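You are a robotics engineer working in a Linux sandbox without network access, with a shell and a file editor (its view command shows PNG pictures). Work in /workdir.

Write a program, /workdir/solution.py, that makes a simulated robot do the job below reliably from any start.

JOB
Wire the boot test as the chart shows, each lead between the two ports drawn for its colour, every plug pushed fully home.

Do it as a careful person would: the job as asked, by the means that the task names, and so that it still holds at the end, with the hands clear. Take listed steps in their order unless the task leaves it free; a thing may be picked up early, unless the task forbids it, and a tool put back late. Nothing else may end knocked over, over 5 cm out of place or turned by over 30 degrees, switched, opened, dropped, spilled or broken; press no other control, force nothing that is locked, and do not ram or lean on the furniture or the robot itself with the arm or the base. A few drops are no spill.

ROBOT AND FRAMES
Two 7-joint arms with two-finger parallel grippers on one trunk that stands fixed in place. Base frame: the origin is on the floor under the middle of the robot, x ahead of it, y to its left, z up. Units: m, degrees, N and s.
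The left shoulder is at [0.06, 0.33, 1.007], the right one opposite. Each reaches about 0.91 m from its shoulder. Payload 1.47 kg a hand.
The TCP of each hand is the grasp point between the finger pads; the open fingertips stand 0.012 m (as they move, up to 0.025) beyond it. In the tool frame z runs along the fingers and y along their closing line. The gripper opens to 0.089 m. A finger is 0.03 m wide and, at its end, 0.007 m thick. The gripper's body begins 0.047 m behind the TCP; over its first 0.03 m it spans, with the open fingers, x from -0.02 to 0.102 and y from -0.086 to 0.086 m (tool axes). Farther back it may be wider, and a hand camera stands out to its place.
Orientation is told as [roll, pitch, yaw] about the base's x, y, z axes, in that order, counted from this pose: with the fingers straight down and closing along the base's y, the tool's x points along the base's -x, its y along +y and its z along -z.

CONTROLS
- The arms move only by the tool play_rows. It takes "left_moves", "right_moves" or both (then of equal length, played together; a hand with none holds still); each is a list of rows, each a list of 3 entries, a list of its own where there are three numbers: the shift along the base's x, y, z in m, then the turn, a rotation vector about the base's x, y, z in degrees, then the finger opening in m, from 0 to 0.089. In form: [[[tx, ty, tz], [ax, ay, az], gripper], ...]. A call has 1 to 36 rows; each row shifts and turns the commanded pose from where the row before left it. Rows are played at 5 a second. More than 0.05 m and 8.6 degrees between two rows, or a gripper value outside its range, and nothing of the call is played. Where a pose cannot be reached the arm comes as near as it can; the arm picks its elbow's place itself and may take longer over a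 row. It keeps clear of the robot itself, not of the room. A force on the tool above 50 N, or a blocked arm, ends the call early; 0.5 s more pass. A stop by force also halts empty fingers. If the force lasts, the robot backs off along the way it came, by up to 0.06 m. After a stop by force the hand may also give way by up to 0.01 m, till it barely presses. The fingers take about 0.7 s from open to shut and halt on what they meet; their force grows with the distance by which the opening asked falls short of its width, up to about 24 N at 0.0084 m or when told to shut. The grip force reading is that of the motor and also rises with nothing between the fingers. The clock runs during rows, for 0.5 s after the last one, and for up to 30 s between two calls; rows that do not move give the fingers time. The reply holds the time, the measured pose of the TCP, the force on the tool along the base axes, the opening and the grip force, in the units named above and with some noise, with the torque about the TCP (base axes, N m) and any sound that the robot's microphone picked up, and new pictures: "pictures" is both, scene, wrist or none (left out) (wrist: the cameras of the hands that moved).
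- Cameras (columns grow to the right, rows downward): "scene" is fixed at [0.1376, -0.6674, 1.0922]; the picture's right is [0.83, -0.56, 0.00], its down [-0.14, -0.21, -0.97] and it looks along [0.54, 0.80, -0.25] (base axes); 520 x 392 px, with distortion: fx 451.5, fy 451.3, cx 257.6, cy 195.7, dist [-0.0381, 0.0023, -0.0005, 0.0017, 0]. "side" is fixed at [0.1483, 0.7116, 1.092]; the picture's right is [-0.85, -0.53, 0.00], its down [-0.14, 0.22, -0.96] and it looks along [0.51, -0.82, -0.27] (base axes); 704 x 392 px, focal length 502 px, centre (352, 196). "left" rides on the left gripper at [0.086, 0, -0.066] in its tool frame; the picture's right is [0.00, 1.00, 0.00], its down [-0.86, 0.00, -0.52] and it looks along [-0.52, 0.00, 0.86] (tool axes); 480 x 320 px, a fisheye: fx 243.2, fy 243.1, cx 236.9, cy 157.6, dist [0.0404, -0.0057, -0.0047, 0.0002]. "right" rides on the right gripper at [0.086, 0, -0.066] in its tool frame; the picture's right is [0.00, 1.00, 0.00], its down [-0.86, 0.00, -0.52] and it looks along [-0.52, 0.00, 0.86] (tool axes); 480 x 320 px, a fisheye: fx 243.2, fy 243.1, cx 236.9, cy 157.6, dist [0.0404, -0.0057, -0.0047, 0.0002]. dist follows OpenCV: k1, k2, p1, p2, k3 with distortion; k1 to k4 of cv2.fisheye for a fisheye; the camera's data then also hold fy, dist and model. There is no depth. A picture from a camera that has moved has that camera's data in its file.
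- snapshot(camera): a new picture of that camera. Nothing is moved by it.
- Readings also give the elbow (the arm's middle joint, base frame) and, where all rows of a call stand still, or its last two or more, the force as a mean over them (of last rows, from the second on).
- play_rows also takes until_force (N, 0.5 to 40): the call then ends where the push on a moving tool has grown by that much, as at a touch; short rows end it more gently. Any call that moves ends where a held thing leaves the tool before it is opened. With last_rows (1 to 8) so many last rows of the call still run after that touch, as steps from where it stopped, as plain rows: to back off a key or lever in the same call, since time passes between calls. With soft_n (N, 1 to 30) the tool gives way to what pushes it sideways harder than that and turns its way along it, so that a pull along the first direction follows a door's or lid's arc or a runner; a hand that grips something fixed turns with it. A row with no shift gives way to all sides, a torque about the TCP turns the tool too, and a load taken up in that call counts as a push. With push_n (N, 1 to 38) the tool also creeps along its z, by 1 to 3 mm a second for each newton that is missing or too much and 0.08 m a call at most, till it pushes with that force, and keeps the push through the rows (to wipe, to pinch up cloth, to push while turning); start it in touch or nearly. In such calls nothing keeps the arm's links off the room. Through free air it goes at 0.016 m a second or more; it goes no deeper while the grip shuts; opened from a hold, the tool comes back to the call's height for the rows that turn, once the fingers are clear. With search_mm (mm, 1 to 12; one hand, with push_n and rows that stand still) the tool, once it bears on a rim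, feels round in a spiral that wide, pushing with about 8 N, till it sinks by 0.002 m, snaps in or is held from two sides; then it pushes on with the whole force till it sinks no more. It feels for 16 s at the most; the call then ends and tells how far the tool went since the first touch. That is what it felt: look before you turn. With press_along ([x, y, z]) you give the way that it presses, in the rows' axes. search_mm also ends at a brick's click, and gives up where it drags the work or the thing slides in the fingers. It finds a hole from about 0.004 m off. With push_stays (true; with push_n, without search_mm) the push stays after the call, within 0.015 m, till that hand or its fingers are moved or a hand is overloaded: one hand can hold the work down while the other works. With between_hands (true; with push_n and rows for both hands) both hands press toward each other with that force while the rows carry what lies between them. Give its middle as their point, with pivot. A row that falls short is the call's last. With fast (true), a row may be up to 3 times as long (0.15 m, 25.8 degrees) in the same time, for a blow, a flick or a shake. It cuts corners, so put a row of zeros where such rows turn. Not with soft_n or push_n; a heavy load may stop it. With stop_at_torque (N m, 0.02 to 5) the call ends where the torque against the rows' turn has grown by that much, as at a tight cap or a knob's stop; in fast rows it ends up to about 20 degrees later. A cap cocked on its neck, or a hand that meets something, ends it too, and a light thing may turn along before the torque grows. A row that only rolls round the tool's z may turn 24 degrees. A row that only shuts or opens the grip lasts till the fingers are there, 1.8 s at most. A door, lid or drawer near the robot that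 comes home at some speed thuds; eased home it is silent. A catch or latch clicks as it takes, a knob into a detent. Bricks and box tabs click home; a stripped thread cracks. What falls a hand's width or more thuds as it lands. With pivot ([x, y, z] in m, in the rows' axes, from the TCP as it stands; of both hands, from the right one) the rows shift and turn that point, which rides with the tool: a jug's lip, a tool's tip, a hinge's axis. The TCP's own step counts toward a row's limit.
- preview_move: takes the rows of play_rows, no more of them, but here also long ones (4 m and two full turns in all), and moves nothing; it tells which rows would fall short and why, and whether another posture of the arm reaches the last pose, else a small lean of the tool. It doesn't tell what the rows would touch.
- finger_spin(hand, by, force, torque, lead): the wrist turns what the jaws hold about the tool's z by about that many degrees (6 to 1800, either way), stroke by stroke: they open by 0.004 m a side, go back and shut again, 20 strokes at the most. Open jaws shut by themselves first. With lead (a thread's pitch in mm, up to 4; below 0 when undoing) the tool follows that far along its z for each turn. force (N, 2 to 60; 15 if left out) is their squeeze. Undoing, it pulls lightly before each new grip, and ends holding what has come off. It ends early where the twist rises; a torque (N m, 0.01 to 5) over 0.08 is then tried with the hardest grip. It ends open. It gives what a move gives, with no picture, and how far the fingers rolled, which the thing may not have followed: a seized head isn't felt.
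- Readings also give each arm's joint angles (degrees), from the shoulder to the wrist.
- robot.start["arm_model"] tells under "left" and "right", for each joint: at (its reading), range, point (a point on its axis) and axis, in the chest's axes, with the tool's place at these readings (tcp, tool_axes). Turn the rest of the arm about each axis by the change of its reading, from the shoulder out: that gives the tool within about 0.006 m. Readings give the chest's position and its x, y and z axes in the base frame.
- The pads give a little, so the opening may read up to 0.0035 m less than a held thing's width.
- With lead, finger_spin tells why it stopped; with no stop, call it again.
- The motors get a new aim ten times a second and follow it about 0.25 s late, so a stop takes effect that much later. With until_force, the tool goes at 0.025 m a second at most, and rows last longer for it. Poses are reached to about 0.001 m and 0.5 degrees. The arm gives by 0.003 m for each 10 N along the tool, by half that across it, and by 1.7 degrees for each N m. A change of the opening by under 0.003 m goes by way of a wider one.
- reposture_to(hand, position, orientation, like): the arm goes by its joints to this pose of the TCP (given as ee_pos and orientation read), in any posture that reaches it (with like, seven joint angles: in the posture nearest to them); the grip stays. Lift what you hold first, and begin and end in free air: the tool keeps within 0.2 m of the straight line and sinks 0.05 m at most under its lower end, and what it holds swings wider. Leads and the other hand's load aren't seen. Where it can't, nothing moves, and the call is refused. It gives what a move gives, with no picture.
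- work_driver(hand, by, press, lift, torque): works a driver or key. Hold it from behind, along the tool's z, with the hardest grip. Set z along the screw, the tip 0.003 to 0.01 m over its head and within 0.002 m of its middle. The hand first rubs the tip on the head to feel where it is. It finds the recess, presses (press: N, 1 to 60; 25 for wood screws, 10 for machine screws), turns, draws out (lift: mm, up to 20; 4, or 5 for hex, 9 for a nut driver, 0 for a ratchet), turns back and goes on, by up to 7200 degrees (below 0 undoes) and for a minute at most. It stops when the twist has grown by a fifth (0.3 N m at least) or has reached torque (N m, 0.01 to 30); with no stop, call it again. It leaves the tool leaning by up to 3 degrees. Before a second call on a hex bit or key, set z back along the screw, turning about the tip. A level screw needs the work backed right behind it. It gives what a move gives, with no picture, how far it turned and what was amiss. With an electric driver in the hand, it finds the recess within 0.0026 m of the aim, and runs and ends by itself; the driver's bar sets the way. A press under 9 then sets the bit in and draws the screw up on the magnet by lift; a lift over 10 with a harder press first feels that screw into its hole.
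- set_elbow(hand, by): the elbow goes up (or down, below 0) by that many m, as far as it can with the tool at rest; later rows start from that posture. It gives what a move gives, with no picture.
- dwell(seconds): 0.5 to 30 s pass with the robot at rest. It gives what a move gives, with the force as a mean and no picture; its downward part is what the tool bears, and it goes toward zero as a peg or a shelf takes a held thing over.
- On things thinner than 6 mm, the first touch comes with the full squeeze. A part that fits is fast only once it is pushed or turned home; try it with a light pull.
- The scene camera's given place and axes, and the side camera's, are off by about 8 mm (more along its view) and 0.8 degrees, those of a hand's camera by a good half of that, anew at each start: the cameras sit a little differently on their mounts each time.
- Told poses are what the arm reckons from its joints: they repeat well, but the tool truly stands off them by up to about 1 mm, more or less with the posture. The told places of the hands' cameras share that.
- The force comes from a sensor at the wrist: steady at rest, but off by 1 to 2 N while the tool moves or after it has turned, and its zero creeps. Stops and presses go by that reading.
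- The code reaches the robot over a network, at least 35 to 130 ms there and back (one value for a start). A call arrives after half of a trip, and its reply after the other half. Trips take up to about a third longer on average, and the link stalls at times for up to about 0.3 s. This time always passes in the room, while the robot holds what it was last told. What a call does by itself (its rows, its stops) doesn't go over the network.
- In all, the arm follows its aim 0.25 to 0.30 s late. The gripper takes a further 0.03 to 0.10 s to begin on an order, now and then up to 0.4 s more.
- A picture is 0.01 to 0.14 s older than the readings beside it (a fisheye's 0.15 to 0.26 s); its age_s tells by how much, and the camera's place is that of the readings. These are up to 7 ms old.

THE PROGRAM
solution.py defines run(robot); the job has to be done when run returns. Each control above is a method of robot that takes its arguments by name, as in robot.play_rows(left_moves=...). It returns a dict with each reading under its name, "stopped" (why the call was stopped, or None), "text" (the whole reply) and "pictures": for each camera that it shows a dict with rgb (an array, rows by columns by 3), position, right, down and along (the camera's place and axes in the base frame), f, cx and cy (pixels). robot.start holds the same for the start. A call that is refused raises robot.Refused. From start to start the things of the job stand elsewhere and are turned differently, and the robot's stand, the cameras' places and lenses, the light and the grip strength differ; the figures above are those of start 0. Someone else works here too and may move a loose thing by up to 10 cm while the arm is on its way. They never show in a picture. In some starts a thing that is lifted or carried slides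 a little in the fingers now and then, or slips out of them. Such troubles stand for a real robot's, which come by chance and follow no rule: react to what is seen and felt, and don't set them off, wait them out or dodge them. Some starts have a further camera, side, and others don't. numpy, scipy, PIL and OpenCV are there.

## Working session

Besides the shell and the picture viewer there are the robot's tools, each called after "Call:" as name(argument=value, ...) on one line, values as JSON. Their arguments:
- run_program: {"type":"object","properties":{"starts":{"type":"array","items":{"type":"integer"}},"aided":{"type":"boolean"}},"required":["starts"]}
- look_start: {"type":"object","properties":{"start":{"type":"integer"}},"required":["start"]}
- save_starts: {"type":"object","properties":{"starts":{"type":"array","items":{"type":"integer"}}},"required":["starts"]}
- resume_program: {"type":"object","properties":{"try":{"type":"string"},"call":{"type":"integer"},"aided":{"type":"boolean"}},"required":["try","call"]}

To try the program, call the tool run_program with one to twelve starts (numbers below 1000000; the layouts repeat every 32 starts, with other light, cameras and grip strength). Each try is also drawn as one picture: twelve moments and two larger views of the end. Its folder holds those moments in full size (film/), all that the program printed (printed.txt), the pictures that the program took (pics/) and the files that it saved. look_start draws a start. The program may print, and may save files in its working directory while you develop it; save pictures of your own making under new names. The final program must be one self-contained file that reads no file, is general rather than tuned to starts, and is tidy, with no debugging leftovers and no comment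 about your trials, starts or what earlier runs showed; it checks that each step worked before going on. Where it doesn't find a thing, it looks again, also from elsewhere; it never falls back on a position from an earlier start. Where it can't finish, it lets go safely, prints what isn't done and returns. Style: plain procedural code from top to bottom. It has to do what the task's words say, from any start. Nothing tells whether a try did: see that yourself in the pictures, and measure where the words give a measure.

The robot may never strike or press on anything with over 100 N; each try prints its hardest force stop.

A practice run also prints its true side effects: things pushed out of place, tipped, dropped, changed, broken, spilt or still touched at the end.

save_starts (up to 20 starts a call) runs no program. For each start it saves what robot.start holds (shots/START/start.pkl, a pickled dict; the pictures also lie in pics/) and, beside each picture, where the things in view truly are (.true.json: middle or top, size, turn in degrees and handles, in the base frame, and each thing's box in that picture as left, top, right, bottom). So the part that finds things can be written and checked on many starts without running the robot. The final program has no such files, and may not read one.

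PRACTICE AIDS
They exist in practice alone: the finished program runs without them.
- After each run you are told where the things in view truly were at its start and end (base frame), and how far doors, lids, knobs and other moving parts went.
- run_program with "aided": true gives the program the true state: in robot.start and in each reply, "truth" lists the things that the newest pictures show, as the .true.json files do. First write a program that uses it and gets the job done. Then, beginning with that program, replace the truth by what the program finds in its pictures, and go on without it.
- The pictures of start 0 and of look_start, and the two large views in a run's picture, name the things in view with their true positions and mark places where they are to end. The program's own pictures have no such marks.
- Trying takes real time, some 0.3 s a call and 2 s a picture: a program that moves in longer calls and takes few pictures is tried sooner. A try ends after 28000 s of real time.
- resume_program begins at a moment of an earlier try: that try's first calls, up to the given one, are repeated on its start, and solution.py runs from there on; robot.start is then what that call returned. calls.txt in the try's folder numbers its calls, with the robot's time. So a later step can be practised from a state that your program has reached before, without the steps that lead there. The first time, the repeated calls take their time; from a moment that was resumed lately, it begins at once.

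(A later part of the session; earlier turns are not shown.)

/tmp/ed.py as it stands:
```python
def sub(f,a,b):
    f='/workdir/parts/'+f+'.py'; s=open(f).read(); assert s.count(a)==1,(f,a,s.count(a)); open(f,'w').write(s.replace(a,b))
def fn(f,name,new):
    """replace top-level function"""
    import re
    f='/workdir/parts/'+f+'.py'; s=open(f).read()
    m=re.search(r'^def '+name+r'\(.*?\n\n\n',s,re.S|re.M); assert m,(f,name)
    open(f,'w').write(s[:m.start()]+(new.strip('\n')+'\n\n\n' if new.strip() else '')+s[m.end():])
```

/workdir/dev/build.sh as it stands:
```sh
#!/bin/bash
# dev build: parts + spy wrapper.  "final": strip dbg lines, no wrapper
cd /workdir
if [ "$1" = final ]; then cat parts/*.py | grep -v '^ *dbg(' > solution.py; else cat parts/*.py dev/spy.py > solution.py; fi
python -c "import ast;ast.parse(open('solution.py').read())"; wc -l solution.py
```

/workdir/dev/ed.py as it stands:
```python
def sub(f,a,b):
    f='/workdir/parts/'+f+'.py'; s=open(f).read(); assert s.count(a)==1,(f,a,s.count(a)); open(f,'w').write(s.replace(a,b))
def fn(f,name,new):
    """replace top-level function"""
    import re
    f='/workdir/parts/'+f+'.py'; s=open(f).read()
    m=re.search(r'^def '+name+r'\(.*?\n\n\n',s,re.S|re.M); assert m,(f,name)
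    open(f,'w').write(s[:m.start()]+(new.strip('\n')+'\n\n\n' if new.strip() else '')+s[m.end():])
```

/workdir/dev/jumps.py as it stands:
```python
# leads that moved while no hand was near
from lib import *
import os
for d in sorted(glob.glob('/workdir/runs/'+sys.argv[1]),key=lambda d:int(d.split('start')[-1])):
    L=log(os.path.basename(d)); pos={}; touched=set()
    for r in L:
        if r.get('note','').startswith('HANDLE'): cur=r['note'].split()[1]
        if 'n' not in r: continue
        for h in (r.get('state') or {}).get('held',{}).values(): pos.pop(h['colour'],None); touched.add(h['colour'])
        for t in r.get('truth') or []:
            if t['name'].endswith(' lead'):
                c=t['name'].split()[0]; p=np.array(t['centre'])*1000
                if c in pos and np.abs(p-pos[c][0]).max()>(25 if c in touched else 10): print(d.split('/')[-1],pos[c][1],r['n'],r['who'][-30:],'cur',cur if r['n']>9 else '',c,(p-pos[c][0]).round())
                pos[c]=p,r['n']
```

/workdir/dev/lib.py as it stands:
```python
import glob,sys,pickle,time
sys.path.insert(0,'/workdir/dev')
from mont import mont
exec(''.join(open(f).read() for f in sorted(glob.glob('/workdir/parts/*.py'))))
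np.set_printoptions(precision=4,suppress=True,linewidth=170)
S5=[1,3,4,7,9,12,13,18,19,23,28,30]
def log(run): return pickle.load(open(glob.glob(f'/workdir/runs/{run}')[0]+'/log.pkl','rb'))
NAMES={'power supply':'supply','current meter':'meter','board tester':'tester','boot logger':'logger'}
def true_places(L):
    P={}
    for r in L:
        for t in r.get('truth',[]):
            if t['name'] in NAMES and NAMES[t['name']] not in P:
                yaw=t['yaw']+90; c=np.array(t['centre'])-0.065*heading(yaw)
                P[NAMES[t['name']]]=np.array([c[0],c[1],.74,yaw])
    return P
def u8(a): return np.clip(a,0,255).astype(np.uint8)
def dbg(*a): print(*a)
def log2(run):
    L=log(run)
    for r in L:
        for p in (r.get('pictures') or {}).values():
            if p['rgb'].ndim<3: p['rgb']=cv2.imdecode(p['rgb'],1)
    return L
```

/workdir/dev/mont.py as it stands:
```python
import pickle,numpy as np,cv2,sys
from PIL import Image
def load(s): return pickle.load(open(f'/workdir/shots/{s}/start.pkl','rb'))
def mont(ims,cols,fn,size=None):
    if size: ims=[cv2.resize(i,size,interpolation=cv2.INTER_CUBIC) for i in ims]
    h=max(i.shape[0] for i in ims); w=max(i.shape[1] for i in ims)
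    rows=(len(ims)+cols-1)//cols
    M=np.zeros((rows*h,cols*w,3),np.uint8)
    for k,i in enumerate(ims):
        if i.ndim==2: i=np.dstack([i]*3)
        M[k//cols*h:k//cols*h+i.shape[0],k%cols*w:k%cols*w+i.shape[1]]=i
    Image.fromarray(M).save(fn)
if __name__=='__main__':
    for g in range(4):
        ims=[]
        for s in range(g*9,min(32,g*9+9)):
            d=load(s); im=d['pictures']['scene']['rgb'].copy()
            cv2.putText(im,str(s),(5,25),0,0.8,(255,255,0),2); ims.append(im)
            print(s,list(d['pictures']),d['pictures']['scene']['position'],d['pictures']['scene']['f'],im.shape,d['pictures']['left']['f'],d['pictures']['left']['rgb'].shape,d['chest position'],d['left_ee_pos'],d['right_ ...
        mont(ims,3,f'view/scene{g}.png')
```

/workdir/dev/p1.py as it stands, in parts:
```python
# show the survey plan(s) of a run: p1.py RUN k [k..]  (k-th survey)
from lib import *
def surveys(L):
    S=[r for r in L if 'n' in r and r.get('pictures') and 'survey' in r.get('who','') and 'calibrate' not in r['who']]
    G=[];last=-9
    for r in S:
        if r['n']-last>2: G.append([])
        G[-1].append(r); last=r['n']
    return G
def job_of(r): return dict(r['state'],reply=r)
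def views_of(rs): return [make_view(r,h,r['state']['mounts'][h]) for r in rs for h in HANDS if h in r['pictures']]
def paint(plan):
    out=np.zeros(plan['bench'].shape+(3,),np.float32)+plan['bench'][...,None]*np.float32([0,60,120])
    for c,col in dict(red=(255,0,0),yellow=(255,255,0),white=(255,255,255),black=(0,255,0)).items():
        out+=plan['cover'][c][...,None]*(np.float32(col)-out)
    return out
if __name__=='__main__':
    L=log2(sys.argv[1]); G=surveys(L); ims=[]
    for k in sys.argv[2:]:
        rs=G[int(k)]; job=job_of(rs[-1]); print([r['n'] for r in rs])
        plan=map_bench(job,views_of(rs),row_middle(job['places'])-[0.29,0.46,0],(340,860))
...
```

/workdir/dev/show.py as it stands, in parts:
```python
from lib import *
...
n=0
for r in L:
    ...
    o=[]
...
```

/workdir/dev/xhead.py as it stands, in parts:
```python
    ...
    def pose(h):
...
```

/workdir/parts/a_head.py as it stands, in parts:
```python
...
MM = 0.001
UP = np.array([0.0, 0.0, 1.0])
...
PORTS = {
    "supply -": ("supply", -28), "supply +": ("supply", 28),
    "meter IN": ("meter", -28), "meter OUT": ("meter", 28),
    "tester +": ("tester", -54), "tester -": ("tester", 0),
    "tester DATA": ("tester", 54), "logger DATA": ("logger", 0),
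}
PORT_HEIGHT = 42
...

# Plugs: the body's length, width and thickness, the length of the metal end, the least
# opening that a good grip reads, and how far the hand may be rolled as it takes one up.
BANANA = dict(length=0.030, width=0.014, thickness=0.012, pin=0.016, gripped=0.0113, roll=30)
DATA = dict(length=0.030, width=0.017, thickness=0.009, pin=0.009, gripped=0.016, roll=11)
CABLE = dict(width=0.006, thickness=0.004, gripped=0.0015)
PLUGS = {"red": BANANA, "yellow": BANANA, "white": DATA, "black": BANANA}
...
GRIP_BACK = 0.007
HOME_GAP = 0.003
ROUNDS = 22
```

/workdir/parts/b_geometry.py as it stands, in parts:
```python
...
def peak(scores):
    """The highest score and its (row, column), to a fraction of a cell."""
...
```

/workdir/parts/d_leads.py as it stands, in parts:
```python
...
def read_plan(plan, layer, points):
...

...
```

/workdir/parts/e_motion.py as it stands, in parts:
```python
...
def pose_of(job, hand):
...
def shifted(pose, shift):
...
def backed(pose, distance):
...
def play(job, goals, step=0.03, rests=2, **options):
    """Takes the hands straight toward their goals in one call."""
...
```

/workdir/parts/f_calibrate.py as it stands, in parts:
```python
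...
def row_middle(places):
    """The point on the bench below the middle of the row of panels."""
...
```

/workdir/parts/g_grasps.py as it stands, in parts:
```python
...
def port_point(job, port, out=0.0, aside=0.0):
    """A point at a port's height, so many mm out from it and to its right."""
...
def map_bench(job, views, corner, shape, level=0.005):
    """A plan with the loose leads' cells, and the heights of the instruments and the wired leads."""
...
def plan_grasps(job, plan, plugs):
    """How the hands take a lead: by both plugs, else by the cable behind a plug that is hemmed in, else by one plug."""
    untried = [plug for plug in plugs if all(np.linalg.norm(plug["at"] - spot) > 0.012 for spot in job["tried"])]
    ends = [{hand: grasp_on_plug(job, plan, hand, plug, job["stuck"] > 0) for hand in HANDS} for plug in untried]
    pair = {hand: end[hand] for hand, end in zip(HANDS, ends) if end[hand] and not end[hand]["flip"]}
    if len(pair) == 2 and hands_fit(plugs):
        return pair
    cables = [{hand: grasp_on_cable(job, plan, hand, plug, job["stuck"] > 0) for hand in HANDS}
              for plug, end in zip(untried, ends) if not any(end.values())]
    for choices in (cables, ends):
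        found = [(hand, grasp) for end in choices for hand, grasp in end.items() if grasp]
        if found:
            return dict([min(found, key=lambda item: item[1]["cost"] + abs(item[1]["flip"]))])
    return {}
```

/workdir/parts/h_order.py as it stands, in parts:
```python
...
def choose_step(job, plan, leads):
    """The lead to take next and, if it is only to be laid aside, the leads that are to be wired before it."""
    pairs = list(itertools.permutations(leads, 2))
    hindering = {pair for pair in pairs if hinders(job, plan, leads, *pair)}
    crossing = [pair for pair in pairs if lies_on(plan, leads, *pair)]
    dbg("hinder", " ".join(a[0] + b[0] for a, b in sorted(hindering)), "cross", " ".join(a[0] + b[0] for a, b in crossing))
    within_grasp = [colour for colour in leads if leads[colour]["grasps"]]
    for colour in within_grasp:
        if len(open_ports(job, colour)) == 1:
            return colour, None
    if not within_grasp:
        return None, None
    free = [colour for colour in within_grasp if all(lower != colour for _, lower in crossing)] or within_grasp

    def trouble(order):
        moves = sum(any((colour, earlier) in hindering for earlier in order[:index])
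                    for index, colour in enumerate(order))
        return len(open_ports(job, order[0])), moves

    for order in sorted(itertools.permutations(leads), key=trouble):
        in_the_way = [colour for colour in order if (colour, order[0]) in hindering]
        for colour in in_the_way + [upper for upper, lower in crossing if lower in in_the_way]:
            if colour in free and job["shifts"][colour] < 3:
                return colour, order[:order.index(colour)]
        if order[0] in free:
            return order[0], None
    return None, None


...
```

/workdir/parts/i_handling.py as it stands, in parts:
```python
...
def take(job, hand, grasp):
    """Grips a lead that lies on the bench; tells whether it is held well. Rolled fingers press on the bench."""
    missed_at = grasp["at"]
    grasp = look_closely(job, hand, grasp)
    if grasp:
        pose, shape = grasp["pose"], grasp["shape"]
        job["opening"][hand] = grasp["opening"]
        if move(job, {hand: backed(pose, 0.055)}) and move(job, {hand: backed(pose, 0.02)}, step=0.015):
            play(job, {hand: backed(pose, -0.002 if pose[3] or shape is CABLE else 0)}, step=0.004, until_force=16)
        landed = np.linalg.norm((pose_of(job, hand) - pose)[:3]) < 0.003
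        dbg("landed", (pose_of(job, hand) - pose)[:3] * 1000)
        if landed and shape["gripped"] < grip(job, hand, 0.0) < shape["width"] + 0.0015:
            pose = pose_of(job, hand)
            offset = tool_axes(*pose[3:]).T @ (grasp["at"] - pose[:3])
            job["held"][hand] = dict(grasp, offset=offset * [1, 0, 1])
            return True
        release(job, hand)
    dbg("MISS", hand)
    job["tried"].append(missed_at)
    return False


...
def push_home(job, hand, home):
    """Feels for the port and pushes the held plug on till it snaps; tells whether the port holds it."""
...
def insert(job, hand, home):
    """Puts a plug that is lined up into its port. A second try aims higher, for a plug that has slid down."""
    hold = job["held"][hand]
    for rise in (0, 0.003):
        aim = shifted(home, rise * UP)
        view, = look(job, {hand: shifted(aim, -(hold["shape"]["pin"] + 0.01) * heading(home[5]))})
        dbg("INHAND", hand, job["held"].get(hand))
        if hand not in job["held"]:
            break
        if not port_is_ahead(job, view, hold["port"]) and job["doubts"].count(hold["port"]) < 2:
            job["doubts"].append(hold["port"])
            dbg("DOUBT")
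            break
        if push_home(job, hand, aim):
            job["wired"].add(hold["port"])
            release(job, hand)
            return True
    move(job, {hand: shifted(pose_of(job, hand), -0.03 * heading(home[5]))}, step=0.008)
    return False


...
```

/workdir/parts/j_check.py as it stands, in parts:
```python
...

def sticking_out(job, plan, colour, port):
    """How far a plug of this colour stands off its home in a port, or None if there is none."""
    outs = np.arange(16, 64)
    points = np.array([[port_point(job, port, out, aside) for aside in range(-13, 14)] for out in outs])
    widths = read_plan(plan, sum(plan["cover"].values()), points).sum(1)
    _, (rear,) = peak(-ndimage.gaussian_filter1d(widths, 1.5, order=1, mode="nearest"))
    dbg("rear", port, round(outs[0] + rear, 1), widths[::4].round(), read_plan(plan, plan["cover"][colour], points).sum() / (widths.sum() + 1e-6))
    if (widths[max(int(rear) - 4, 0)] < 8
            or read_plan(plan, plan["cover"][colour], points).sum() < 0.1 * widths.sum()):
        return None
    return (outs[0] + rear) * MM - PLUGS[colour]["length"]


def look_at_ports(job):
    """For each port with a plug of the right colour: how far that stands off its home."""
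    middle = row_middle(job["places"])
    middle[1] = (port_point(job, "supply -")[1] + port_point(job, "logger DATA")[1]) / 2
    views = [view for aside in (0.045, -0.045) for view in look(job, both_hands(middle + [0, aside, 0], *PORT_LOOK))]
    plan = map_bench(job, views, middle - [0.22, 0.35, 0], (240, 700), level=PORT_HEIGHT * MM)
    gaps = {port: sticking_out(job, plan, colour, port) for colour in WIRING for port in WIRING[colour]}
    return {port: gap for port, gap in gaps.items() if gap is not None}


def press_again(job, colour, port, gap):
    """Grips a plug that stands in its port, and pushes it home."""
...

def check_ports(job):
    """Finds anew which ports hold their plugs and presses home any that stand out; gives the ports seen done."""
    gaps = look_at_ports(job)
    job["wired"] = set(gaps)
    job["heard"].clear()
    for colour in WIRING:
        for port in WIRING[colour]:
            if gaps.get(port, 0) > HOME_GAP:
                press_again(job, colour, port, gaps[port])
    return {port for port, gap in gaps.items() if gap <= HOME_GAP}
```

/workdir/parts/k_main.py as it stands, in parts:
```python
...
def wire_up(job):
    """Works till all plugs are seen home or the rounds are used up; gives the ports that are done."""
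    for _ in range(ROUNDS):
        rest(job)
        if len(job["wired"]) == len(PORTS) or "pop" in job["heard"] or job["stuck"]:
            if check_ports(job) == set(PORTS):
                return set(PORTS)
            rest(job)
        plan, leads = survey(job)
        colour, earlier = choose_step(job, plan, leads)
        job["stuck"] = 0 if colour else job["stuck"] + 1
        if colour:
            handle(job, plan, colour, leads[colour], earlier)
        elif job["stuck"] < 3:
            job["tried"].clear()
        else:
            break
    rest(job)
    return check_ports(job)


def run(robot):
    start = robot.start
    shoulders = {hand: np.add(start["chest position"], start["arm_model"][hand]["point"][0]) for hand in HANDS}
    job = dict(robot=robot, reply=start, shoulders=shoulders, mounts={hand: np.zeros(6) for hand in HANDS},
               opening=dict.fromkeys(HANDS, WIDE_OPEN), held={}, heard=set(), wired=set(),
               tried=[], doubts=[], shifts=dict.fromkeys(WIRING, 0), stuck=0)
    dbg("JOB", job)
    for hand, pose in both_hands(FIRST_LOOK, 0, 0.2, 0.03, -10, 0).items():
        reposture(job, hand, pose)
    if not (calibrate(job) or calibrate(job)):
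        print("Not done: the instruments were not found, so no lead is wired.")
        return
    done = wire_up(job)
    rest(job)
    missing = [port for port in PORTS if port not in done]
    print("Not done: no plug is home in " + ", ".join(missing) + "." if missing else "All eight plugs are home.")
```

View /workdir/view/a.png

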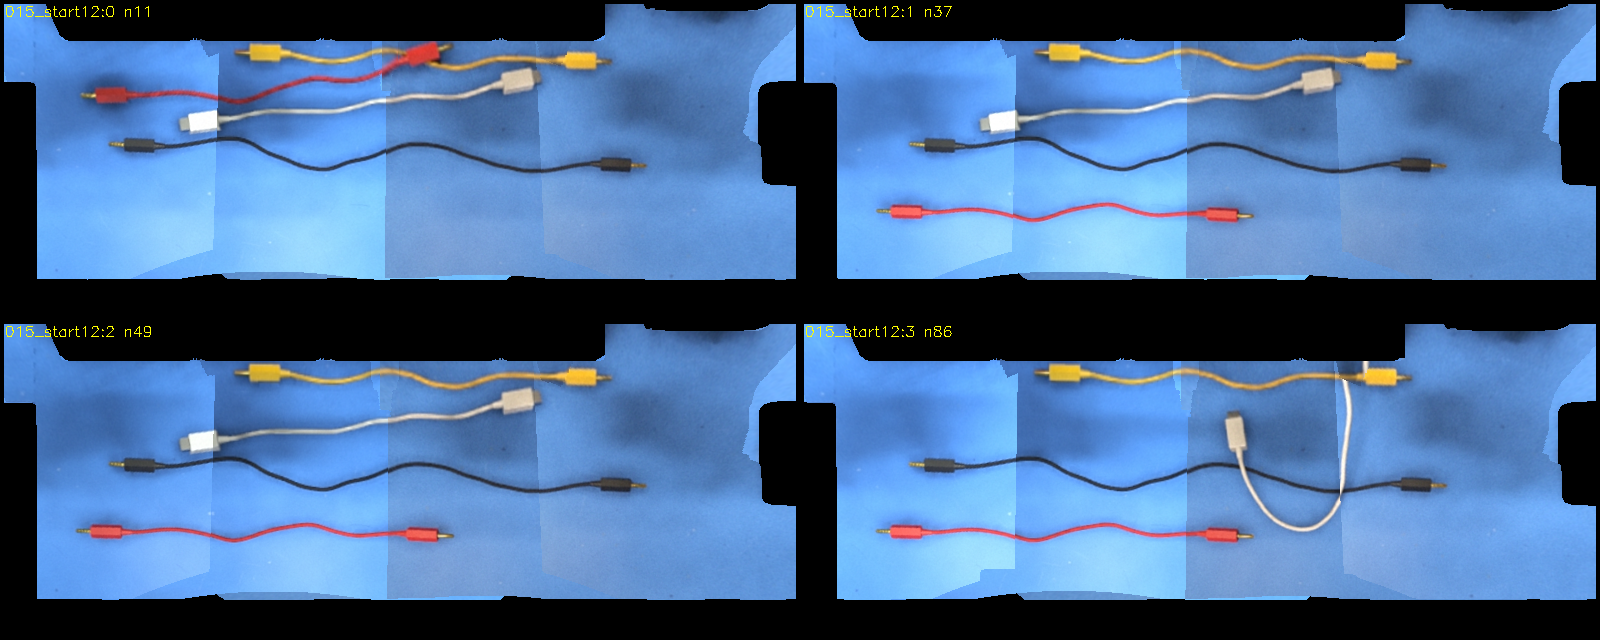

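```bash
cd /workdir; python dev/show.py 015_start12 39 43 | cut -c1-150; python dev/show.py 013_start12 39 43 | cut -c1-150;  python dev/show.py 015_start12 213 232 | cut -c1-150; cat > dev/p2.py <<'E'
# p2.py RUN:n .. port-check plan ending at call n
from p1 import *
import lib
ims=[]
for a in sys.argv[1:]:
    run,n=a.split(':'); rs=[r for r in log2(run) if r.get('pictures') and 'look_at_ports' in r.get('who','') and r['n']<=int(n)][-2:]; job=job_of(rs[-1])
    middle=row_middle(job['places']); middle[1]=(port_point(job,"supply -")[1]+port_point(job,"logger DATA")[1])/2
    plan=map_bench(job,views_of(rs),middle-[0.12,0.29,0],(130,580),level=PORT_HEIGHT*MM)
    ims+=[cv2.resize(u8(x)[::-1,::-1],None,fx=2,fy=2) for x in (plan['image'],paint(plan))]
mont(ims,1,'/workdir/view/a.png')
E
python dev/p2.py 015_start12:213
```

```text
39 look/move r 639.8 -249.9 66.0|26 -0 -93 F[0, 0, 0] g50.0 P 
   # close right [([0.6669, -0.26, 0.7468], -91.6, 0.9)]
   # grasp ([26.0, 0.0, -92.0], 0, 0.021, 22)
40 take/move r 642.9 -252.4 57.5|26 -0 -91 F[0, 0, 0] g20.8  
41 take/move r 656.7 -252.9 25.9|26 -0 -91 F[0, 0, 0] g20.8  
42 <genexpr>/take r 667.1 -252.9 7.4|26 0 -92 F[-1, 0, 2] g20.8  
   # landed [0.843, 0.1148, -0.6116]
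43 take/grip r 667.8 -252.5 9.8|26 0 -92 F[0, 0, 5] g8.4  
39 look/move l 642.8 49.7 65.3|-30 -0 89 F[0, 0, 0] g49.6 P 
   # close left [([0.6751, 0.0572, 0.7463], 87.5, 0.91)] ([-30.0, 0.0, 87.0], 0, 0.021, 26)
40 take/move l 645.5 51.2 55.7|-30 -0 87 F[1, 0, 0] g20.4  
41 take/move l 663.1 51.1 25.6|-30 0 87 F[0, 0, 0] g20.4  
42 <genexpr>/take l 674.9 50.6 8.4|-30 0 87 F[0, 0, 2] g20.4  
   # landed [1.6628, 0.323, -0.0649]
43 take/grip l 674.8 50.5 7.2|-30 -0 88 F[0, 0, 1] g12.0  
213 look/move l 654.2 110.8 140.7|-0 12 90 F[-1, 0, -1] g88.8 r 654.2 -209.5 140.1|-0 12 -90 F[0, 0, 0] g88.4 P 
   # rear supply + 29.9 [13.0, 12.0, 12.0, 12.0, 6.0, 5.0, 4.0, 4.0, 4.0, 4.0, 4.0, 3.0] 0.97594243
   # rear meter IN 29.8 [13.0, 13.0, 13.0, 15.0, 7.0, 5.0, 4.0, 4.0, 4.0, 4.0, 4.0, 4.0] 0.94937354
   # rear meter OUT 31.9 [0.0, 0.0, 4.0, 18.0, 10.0, 0.0, 0.0, 0.0, 0.0, 0.0, 0.0, 0.0] 0.9666773
   # rear tester + 33.5 [0.0, 0.0, 1.0, 9.0, 11.0, 0.0, 0.0, 0.0, 0.0, 0.0, 0.0, 0.0] 0.9812773
   # rear tester DATA 38.9 [18.0, 18.0, 18.0, 18.0, 11.0, 12.0, 5.0, 4.0, 4.0, 4.0, 4.0, 4.0] 0.89659137
   # rear logger DATA 36.6 [21.0, 21.0, 22.0, 25.0, 22.0, 14.0, 6.0, 5.0, 5.0, 5.0, 5.0, 5.0] 0.8502139
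   # rear supply - 29.7 [13.0, 13.0, 13.0, 13.0, 6.0, 5.0, 3.0, 3.0, 3.0, 3.0, 3.0, 4.0] 1.0000001
   # rear tester - 30.0 [13.0, 13.0, 17.0, 20.0, 10.0, 6.0, 4.0, 3.0, 3.0, 3.0, 3.0, 3.0] 0.8816052
   # PRESS tester + 0.0035
214 cruise/move l 570.0 253.3 125.0|-0 -0 45 F[-1, 0, 0] g88.8  
215 cruise/move r 675.1 -37.1 125.7|0 -0 0 F[0, 0, 0] g30.4  
216 check_ports/press_again r 673.0 -37.5 35.3|0 -0 0 F[0, 0, 0] g30.4  
217 press_again/grip r 673.1 -37.5 35.4|-0 -0 0 F[0, 0, 0] g0.0  
218 release/grip r 673.1 -37.5 35.4|-0 -0 0 F[0, 0, 0] g26.0  
219 release/move r 672.5 -36.9 106.1|-0 -0 0 F[0, 0, 0] g26.0  
   # PRESS tester DATA 0.0089
220 cruise/move r 668.2 -145.1 124.4|0 0 -0 F[0, 0, 0] g32.8  
221 check_ports/press_again r 668.4 -144.9 38.4|0 0 -0 F[0, 0, 0] g32.8  
222 press_again/grip r 668.4 -144.7 38.5|0 0 -0 F[0, 0, 0] g17.2  
223 press_again/push_home r 668.4 -144.7 38.6|0 0 -0 F[0, 0, 0] g17.2  {'stopped': "stopped in row 3 (right hand): the force on the tool changed by as
   # push 9.1 -0.1 set()
224 push_home/advance r 668.4 -144.7 38.5|-0 0 -0 F[-7, -1, 3] g17.2  
   # push 9.1 6.5 set()
225 push_home/advance r 668.7 -144.7 38.1|-0 1 -0 F[-15, -2, 5] g16.8  
   # push 8.7 14.2 set()
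226 push_home/advance r 669.0 -144.7 37.0|-1 1 -0 F[-20, -4, 6] g16.8  
   # push 8.5 19.1 set()
227 push_home/advance r 670.3 -145.2 36.0|-1 2 -0 F[-22, -4, 6] g17.2  
   # push 7.1 21.7 set()
228 push_home/advance r 671.5 -145.0 34.1|-1 2 -0 F[-24, -4, 5] g16.8  
   # push 5.9 23.7 set()
229 push_home/advance r 673.4 -145.2 32.8|-1 2 0 F[-26, -4, 4] g16.8  
   # push 4.0 25.5 set()
230 push_home/advance r 675.0 -145.3 31.6|-1 2 0 F[-27, -4, 3] g16.8  
   # push 2.4 26.3 set()
231 push_home/advance r 674.9 -145.3 31.6|-0 1 0 F[-5, 0, 0] g16.8  
232 push_home/advance r 674.8 -145.0 32.9|-0 1 -0 F[-2, 1, -2] g16.8  
   # NOSNAP 2.0021
```

View /workdir/view/a.png

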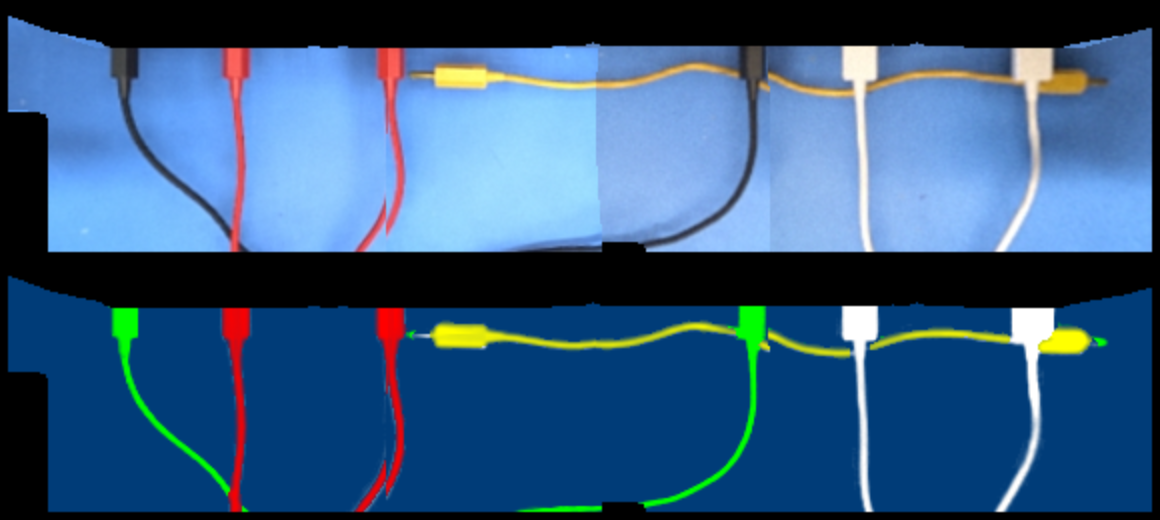

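```bash
cd /workdir/dev; python - <<'E'
from ed import *
fn('j_check','sticking_out','''
def sticking_out(job, plan, colour, port):
    """How far a plug of this colour stands off its home in a port, or None if there is none."""
    outs = np.arange(16, 64)
    points = np.array([[port_point(job, port, out, aside) for aside in range(-13, 14)] for out in outs])
    widths = read_plan(plan, plan["cover"][colour], points).sum(1)
    _, (rear,) = peak(-ndimage.gaussian_filter1d(widths, 1.5, order=1, mode="nearest"))
    dbg("rear", port, round(outs[0] + rear, 1), widths[::4].round())
    if rear < 8 or widths[int(rear) - 8:int(rear) - 2].min() < 6:
        return None
    return (outs[0] + rear) * MM - PLUGS[colour]["length"]
''')
sub('j_check','''for colour in WIRING for port in WIRING[colour]}
''','''
            for colour in WIRING for port in WIRING[colour] if port in job["entered"]}
''')
sub('j_check','colour, port) \n','colour, port)\n')
sub('k_main','heard=set(), wired=set(),','heard=set(), entered=set(), wired=set(),')
sub('i_handling','''        if push_home(job, hand, aim):
''','''        job["entered"].add(hold["port"])
        if push_home(job, hand, aim):
''')
sub('k_main','''        if len(job["wired"]) == len(PORTS) or "pop" in job["heard"] or job["stuck"]:''','''        if job["wired"] == set(PORTS) or job["wired"] != job["entered"] or "pop" in job["heard"] or job["stuck"]:''')
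sub('g_grasps','''if all(np.linalg.norm(plug["at"] - spot) > 0.012 for spot in job["tried"])]''','''if sum(np.linalg.norm(plug["at"] - spot) < 0.015 for spot in job["tried"]) < 3]''')
sub('h_order','''        if order[0] in free:
''','''        if order[0] in free and (job["stuck"] or not in_the_way):
''')
sub('a_head','ROUNDS = 22','ROUNDS = 30')
sub('i_handling','''            play(job, {hand: backed(pose, -0.002 if pose[3] or shape is CABLE else 0)}, step=0.004, until_force=16)
        landed = np.linalg.norm((pose_of(job, hand) - pose)[:3]) < 0.003
''','''            press = 0.002 * (shape is CABLE) + 0.00018 * abs(pose[3])
            play(job, {hand: shifted(pose, -press * UP)}, step=0.004, until_force=16)
        landed = np.linalg.norm((pose_of(job, hand) - pose)[:3]) < 0.0035
''')
E
sed -i "s/h\['colour'\]/h.get('colour')/g" jumps.py
cat > k1.py <<'E'
# port check offline over runs
from p1 import *
import lib
R={c:[] for c in WIRING}; W={c:[] for c in WIRING}
for f in sorted(glob.glob('/workdir/runs/'+sys.argv[1]+'/log.pkl')):
    run=f.split('/')[-2]; rs=[r for r in log2(run) if r.get('pictures') and 'look_at_ports' in r.get('who','')][-2:]; job=job_of(rs[-1])
    middle=row_middle(job['places']); middle[1]=(port_point(job,"supply -")[1]+port_point(job,"logger DATA")[1])/2
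    plan=map_bench(job,views_of(rs),middle-[0.22,0.35,0],(240,700),level=PORT_HEIGHT*MM)
    for c in WIRING:
        for p in WIRING[c]:
            got=[]; lib.dbg=lambda *a: got.append(a); g=sticking_out(job,plan,c,p)
            if g is None: print(run,p,'none')
            else: R[c].append(g*1000); W[c].append(got[0][3][2])
for c in WIRING: print(c,len(R[c]),np.percentile(R[c],[0,50,100]).round(1),np.percentile(W[c],[0,50,100]))
E
python k1.py '01[345]*' | awk '/none/{a[$1]=a[$1]" "$2$3;next}{print}END{for(k in a)print k,a[k]}'; cd ..; dev/build.sh
```

```text
red 46 [-1.2 -0.2  1.2] [12.  12.5 14. ]
yellow 44 [-1.6 -0.2  1.3] [11. 13. 14.]
white 45 [-0.9  0.8  2.6] [17. 19. 21.]
black 42 [-1.3 -0.3  1.2] [11. 13. 16.]
013_start12  testerDATA
014_start23  supply+ meterIN meterOUT tester+ testerDATA loggerDATA supply- tester-
014_start27  supply- tester-
014_start28  supply- tester-
015_start12  meterOUT tester+
1376 solution.py
```

```bash
cd /workdir/dev; python - <<'E'
from ed import *
sub('a_head','''# Plugs: the body's length, width and thickness, the length of the metal end, the least
# opening that a good grip reads, and how far the hand may be rolled as it takes one up.
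BANANA = dict(length=0.030, width=0.014, thickness=0.012, pin=0.016, gripped=0.0113, roll=30)
DATA = dict(length=0.030, width=0.017, thickness=0.009, pin=0.009, gripped=0.016, roll=11)''','''# Plugs: the body's length, width and thickness, the length of the metal end, the least opening that a good
# grip reads, how far the hand may be rolled as it takes one up, and the gap that still counts as home.
BANANA = dict(length=0.030, width=0.014, thickness=0.012, pin=0.016, gripped=0.0113, roll=30, gap=0.0025)
DATA = dict(length=0.030, width=0.017, thickness=0.009, pin=0.009, gripped=0.016, roll=11, gap=0.004)''')
sub('a_head','HOME_GAP = 0.003\n','')
fn('j_check','check_ports','''
def check_ports(job):
    """Finds anew which ports hold their plugs and presses home any that stand out; gives the ports seen done."""
    gaps, done = look_at_ports(job), set()
    job["wired"] = set(gaps)
    job["heard"].clear()
    for colour, ports in WIRING.items():
        for port in filter(gaps.__contains__, ports):
            if gaps[port] > PLUGS[colour]["gap"]:
                press_again(job, colour, port, gaps[port])
            else:
                done.add(port)
    return done
''')
sub('j_check','''        for port in filter(gaps.__contains__, ports):
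            if gaps[port] > PLUGS[colour]["gap"]:
                press_again(job, colour, port, gaps[port])
            else:
''','''        for port in ports:
            if gaps.get(port, 0) > PLUGS[colour]["gap"]:
                press_again(job, colour, port, gaps[port])
            elif port in gaps:
''')
E
cd ..; dev/build.sh; cp -r parts /tmp/parts_v3
```

```text
1377 solution.py
```

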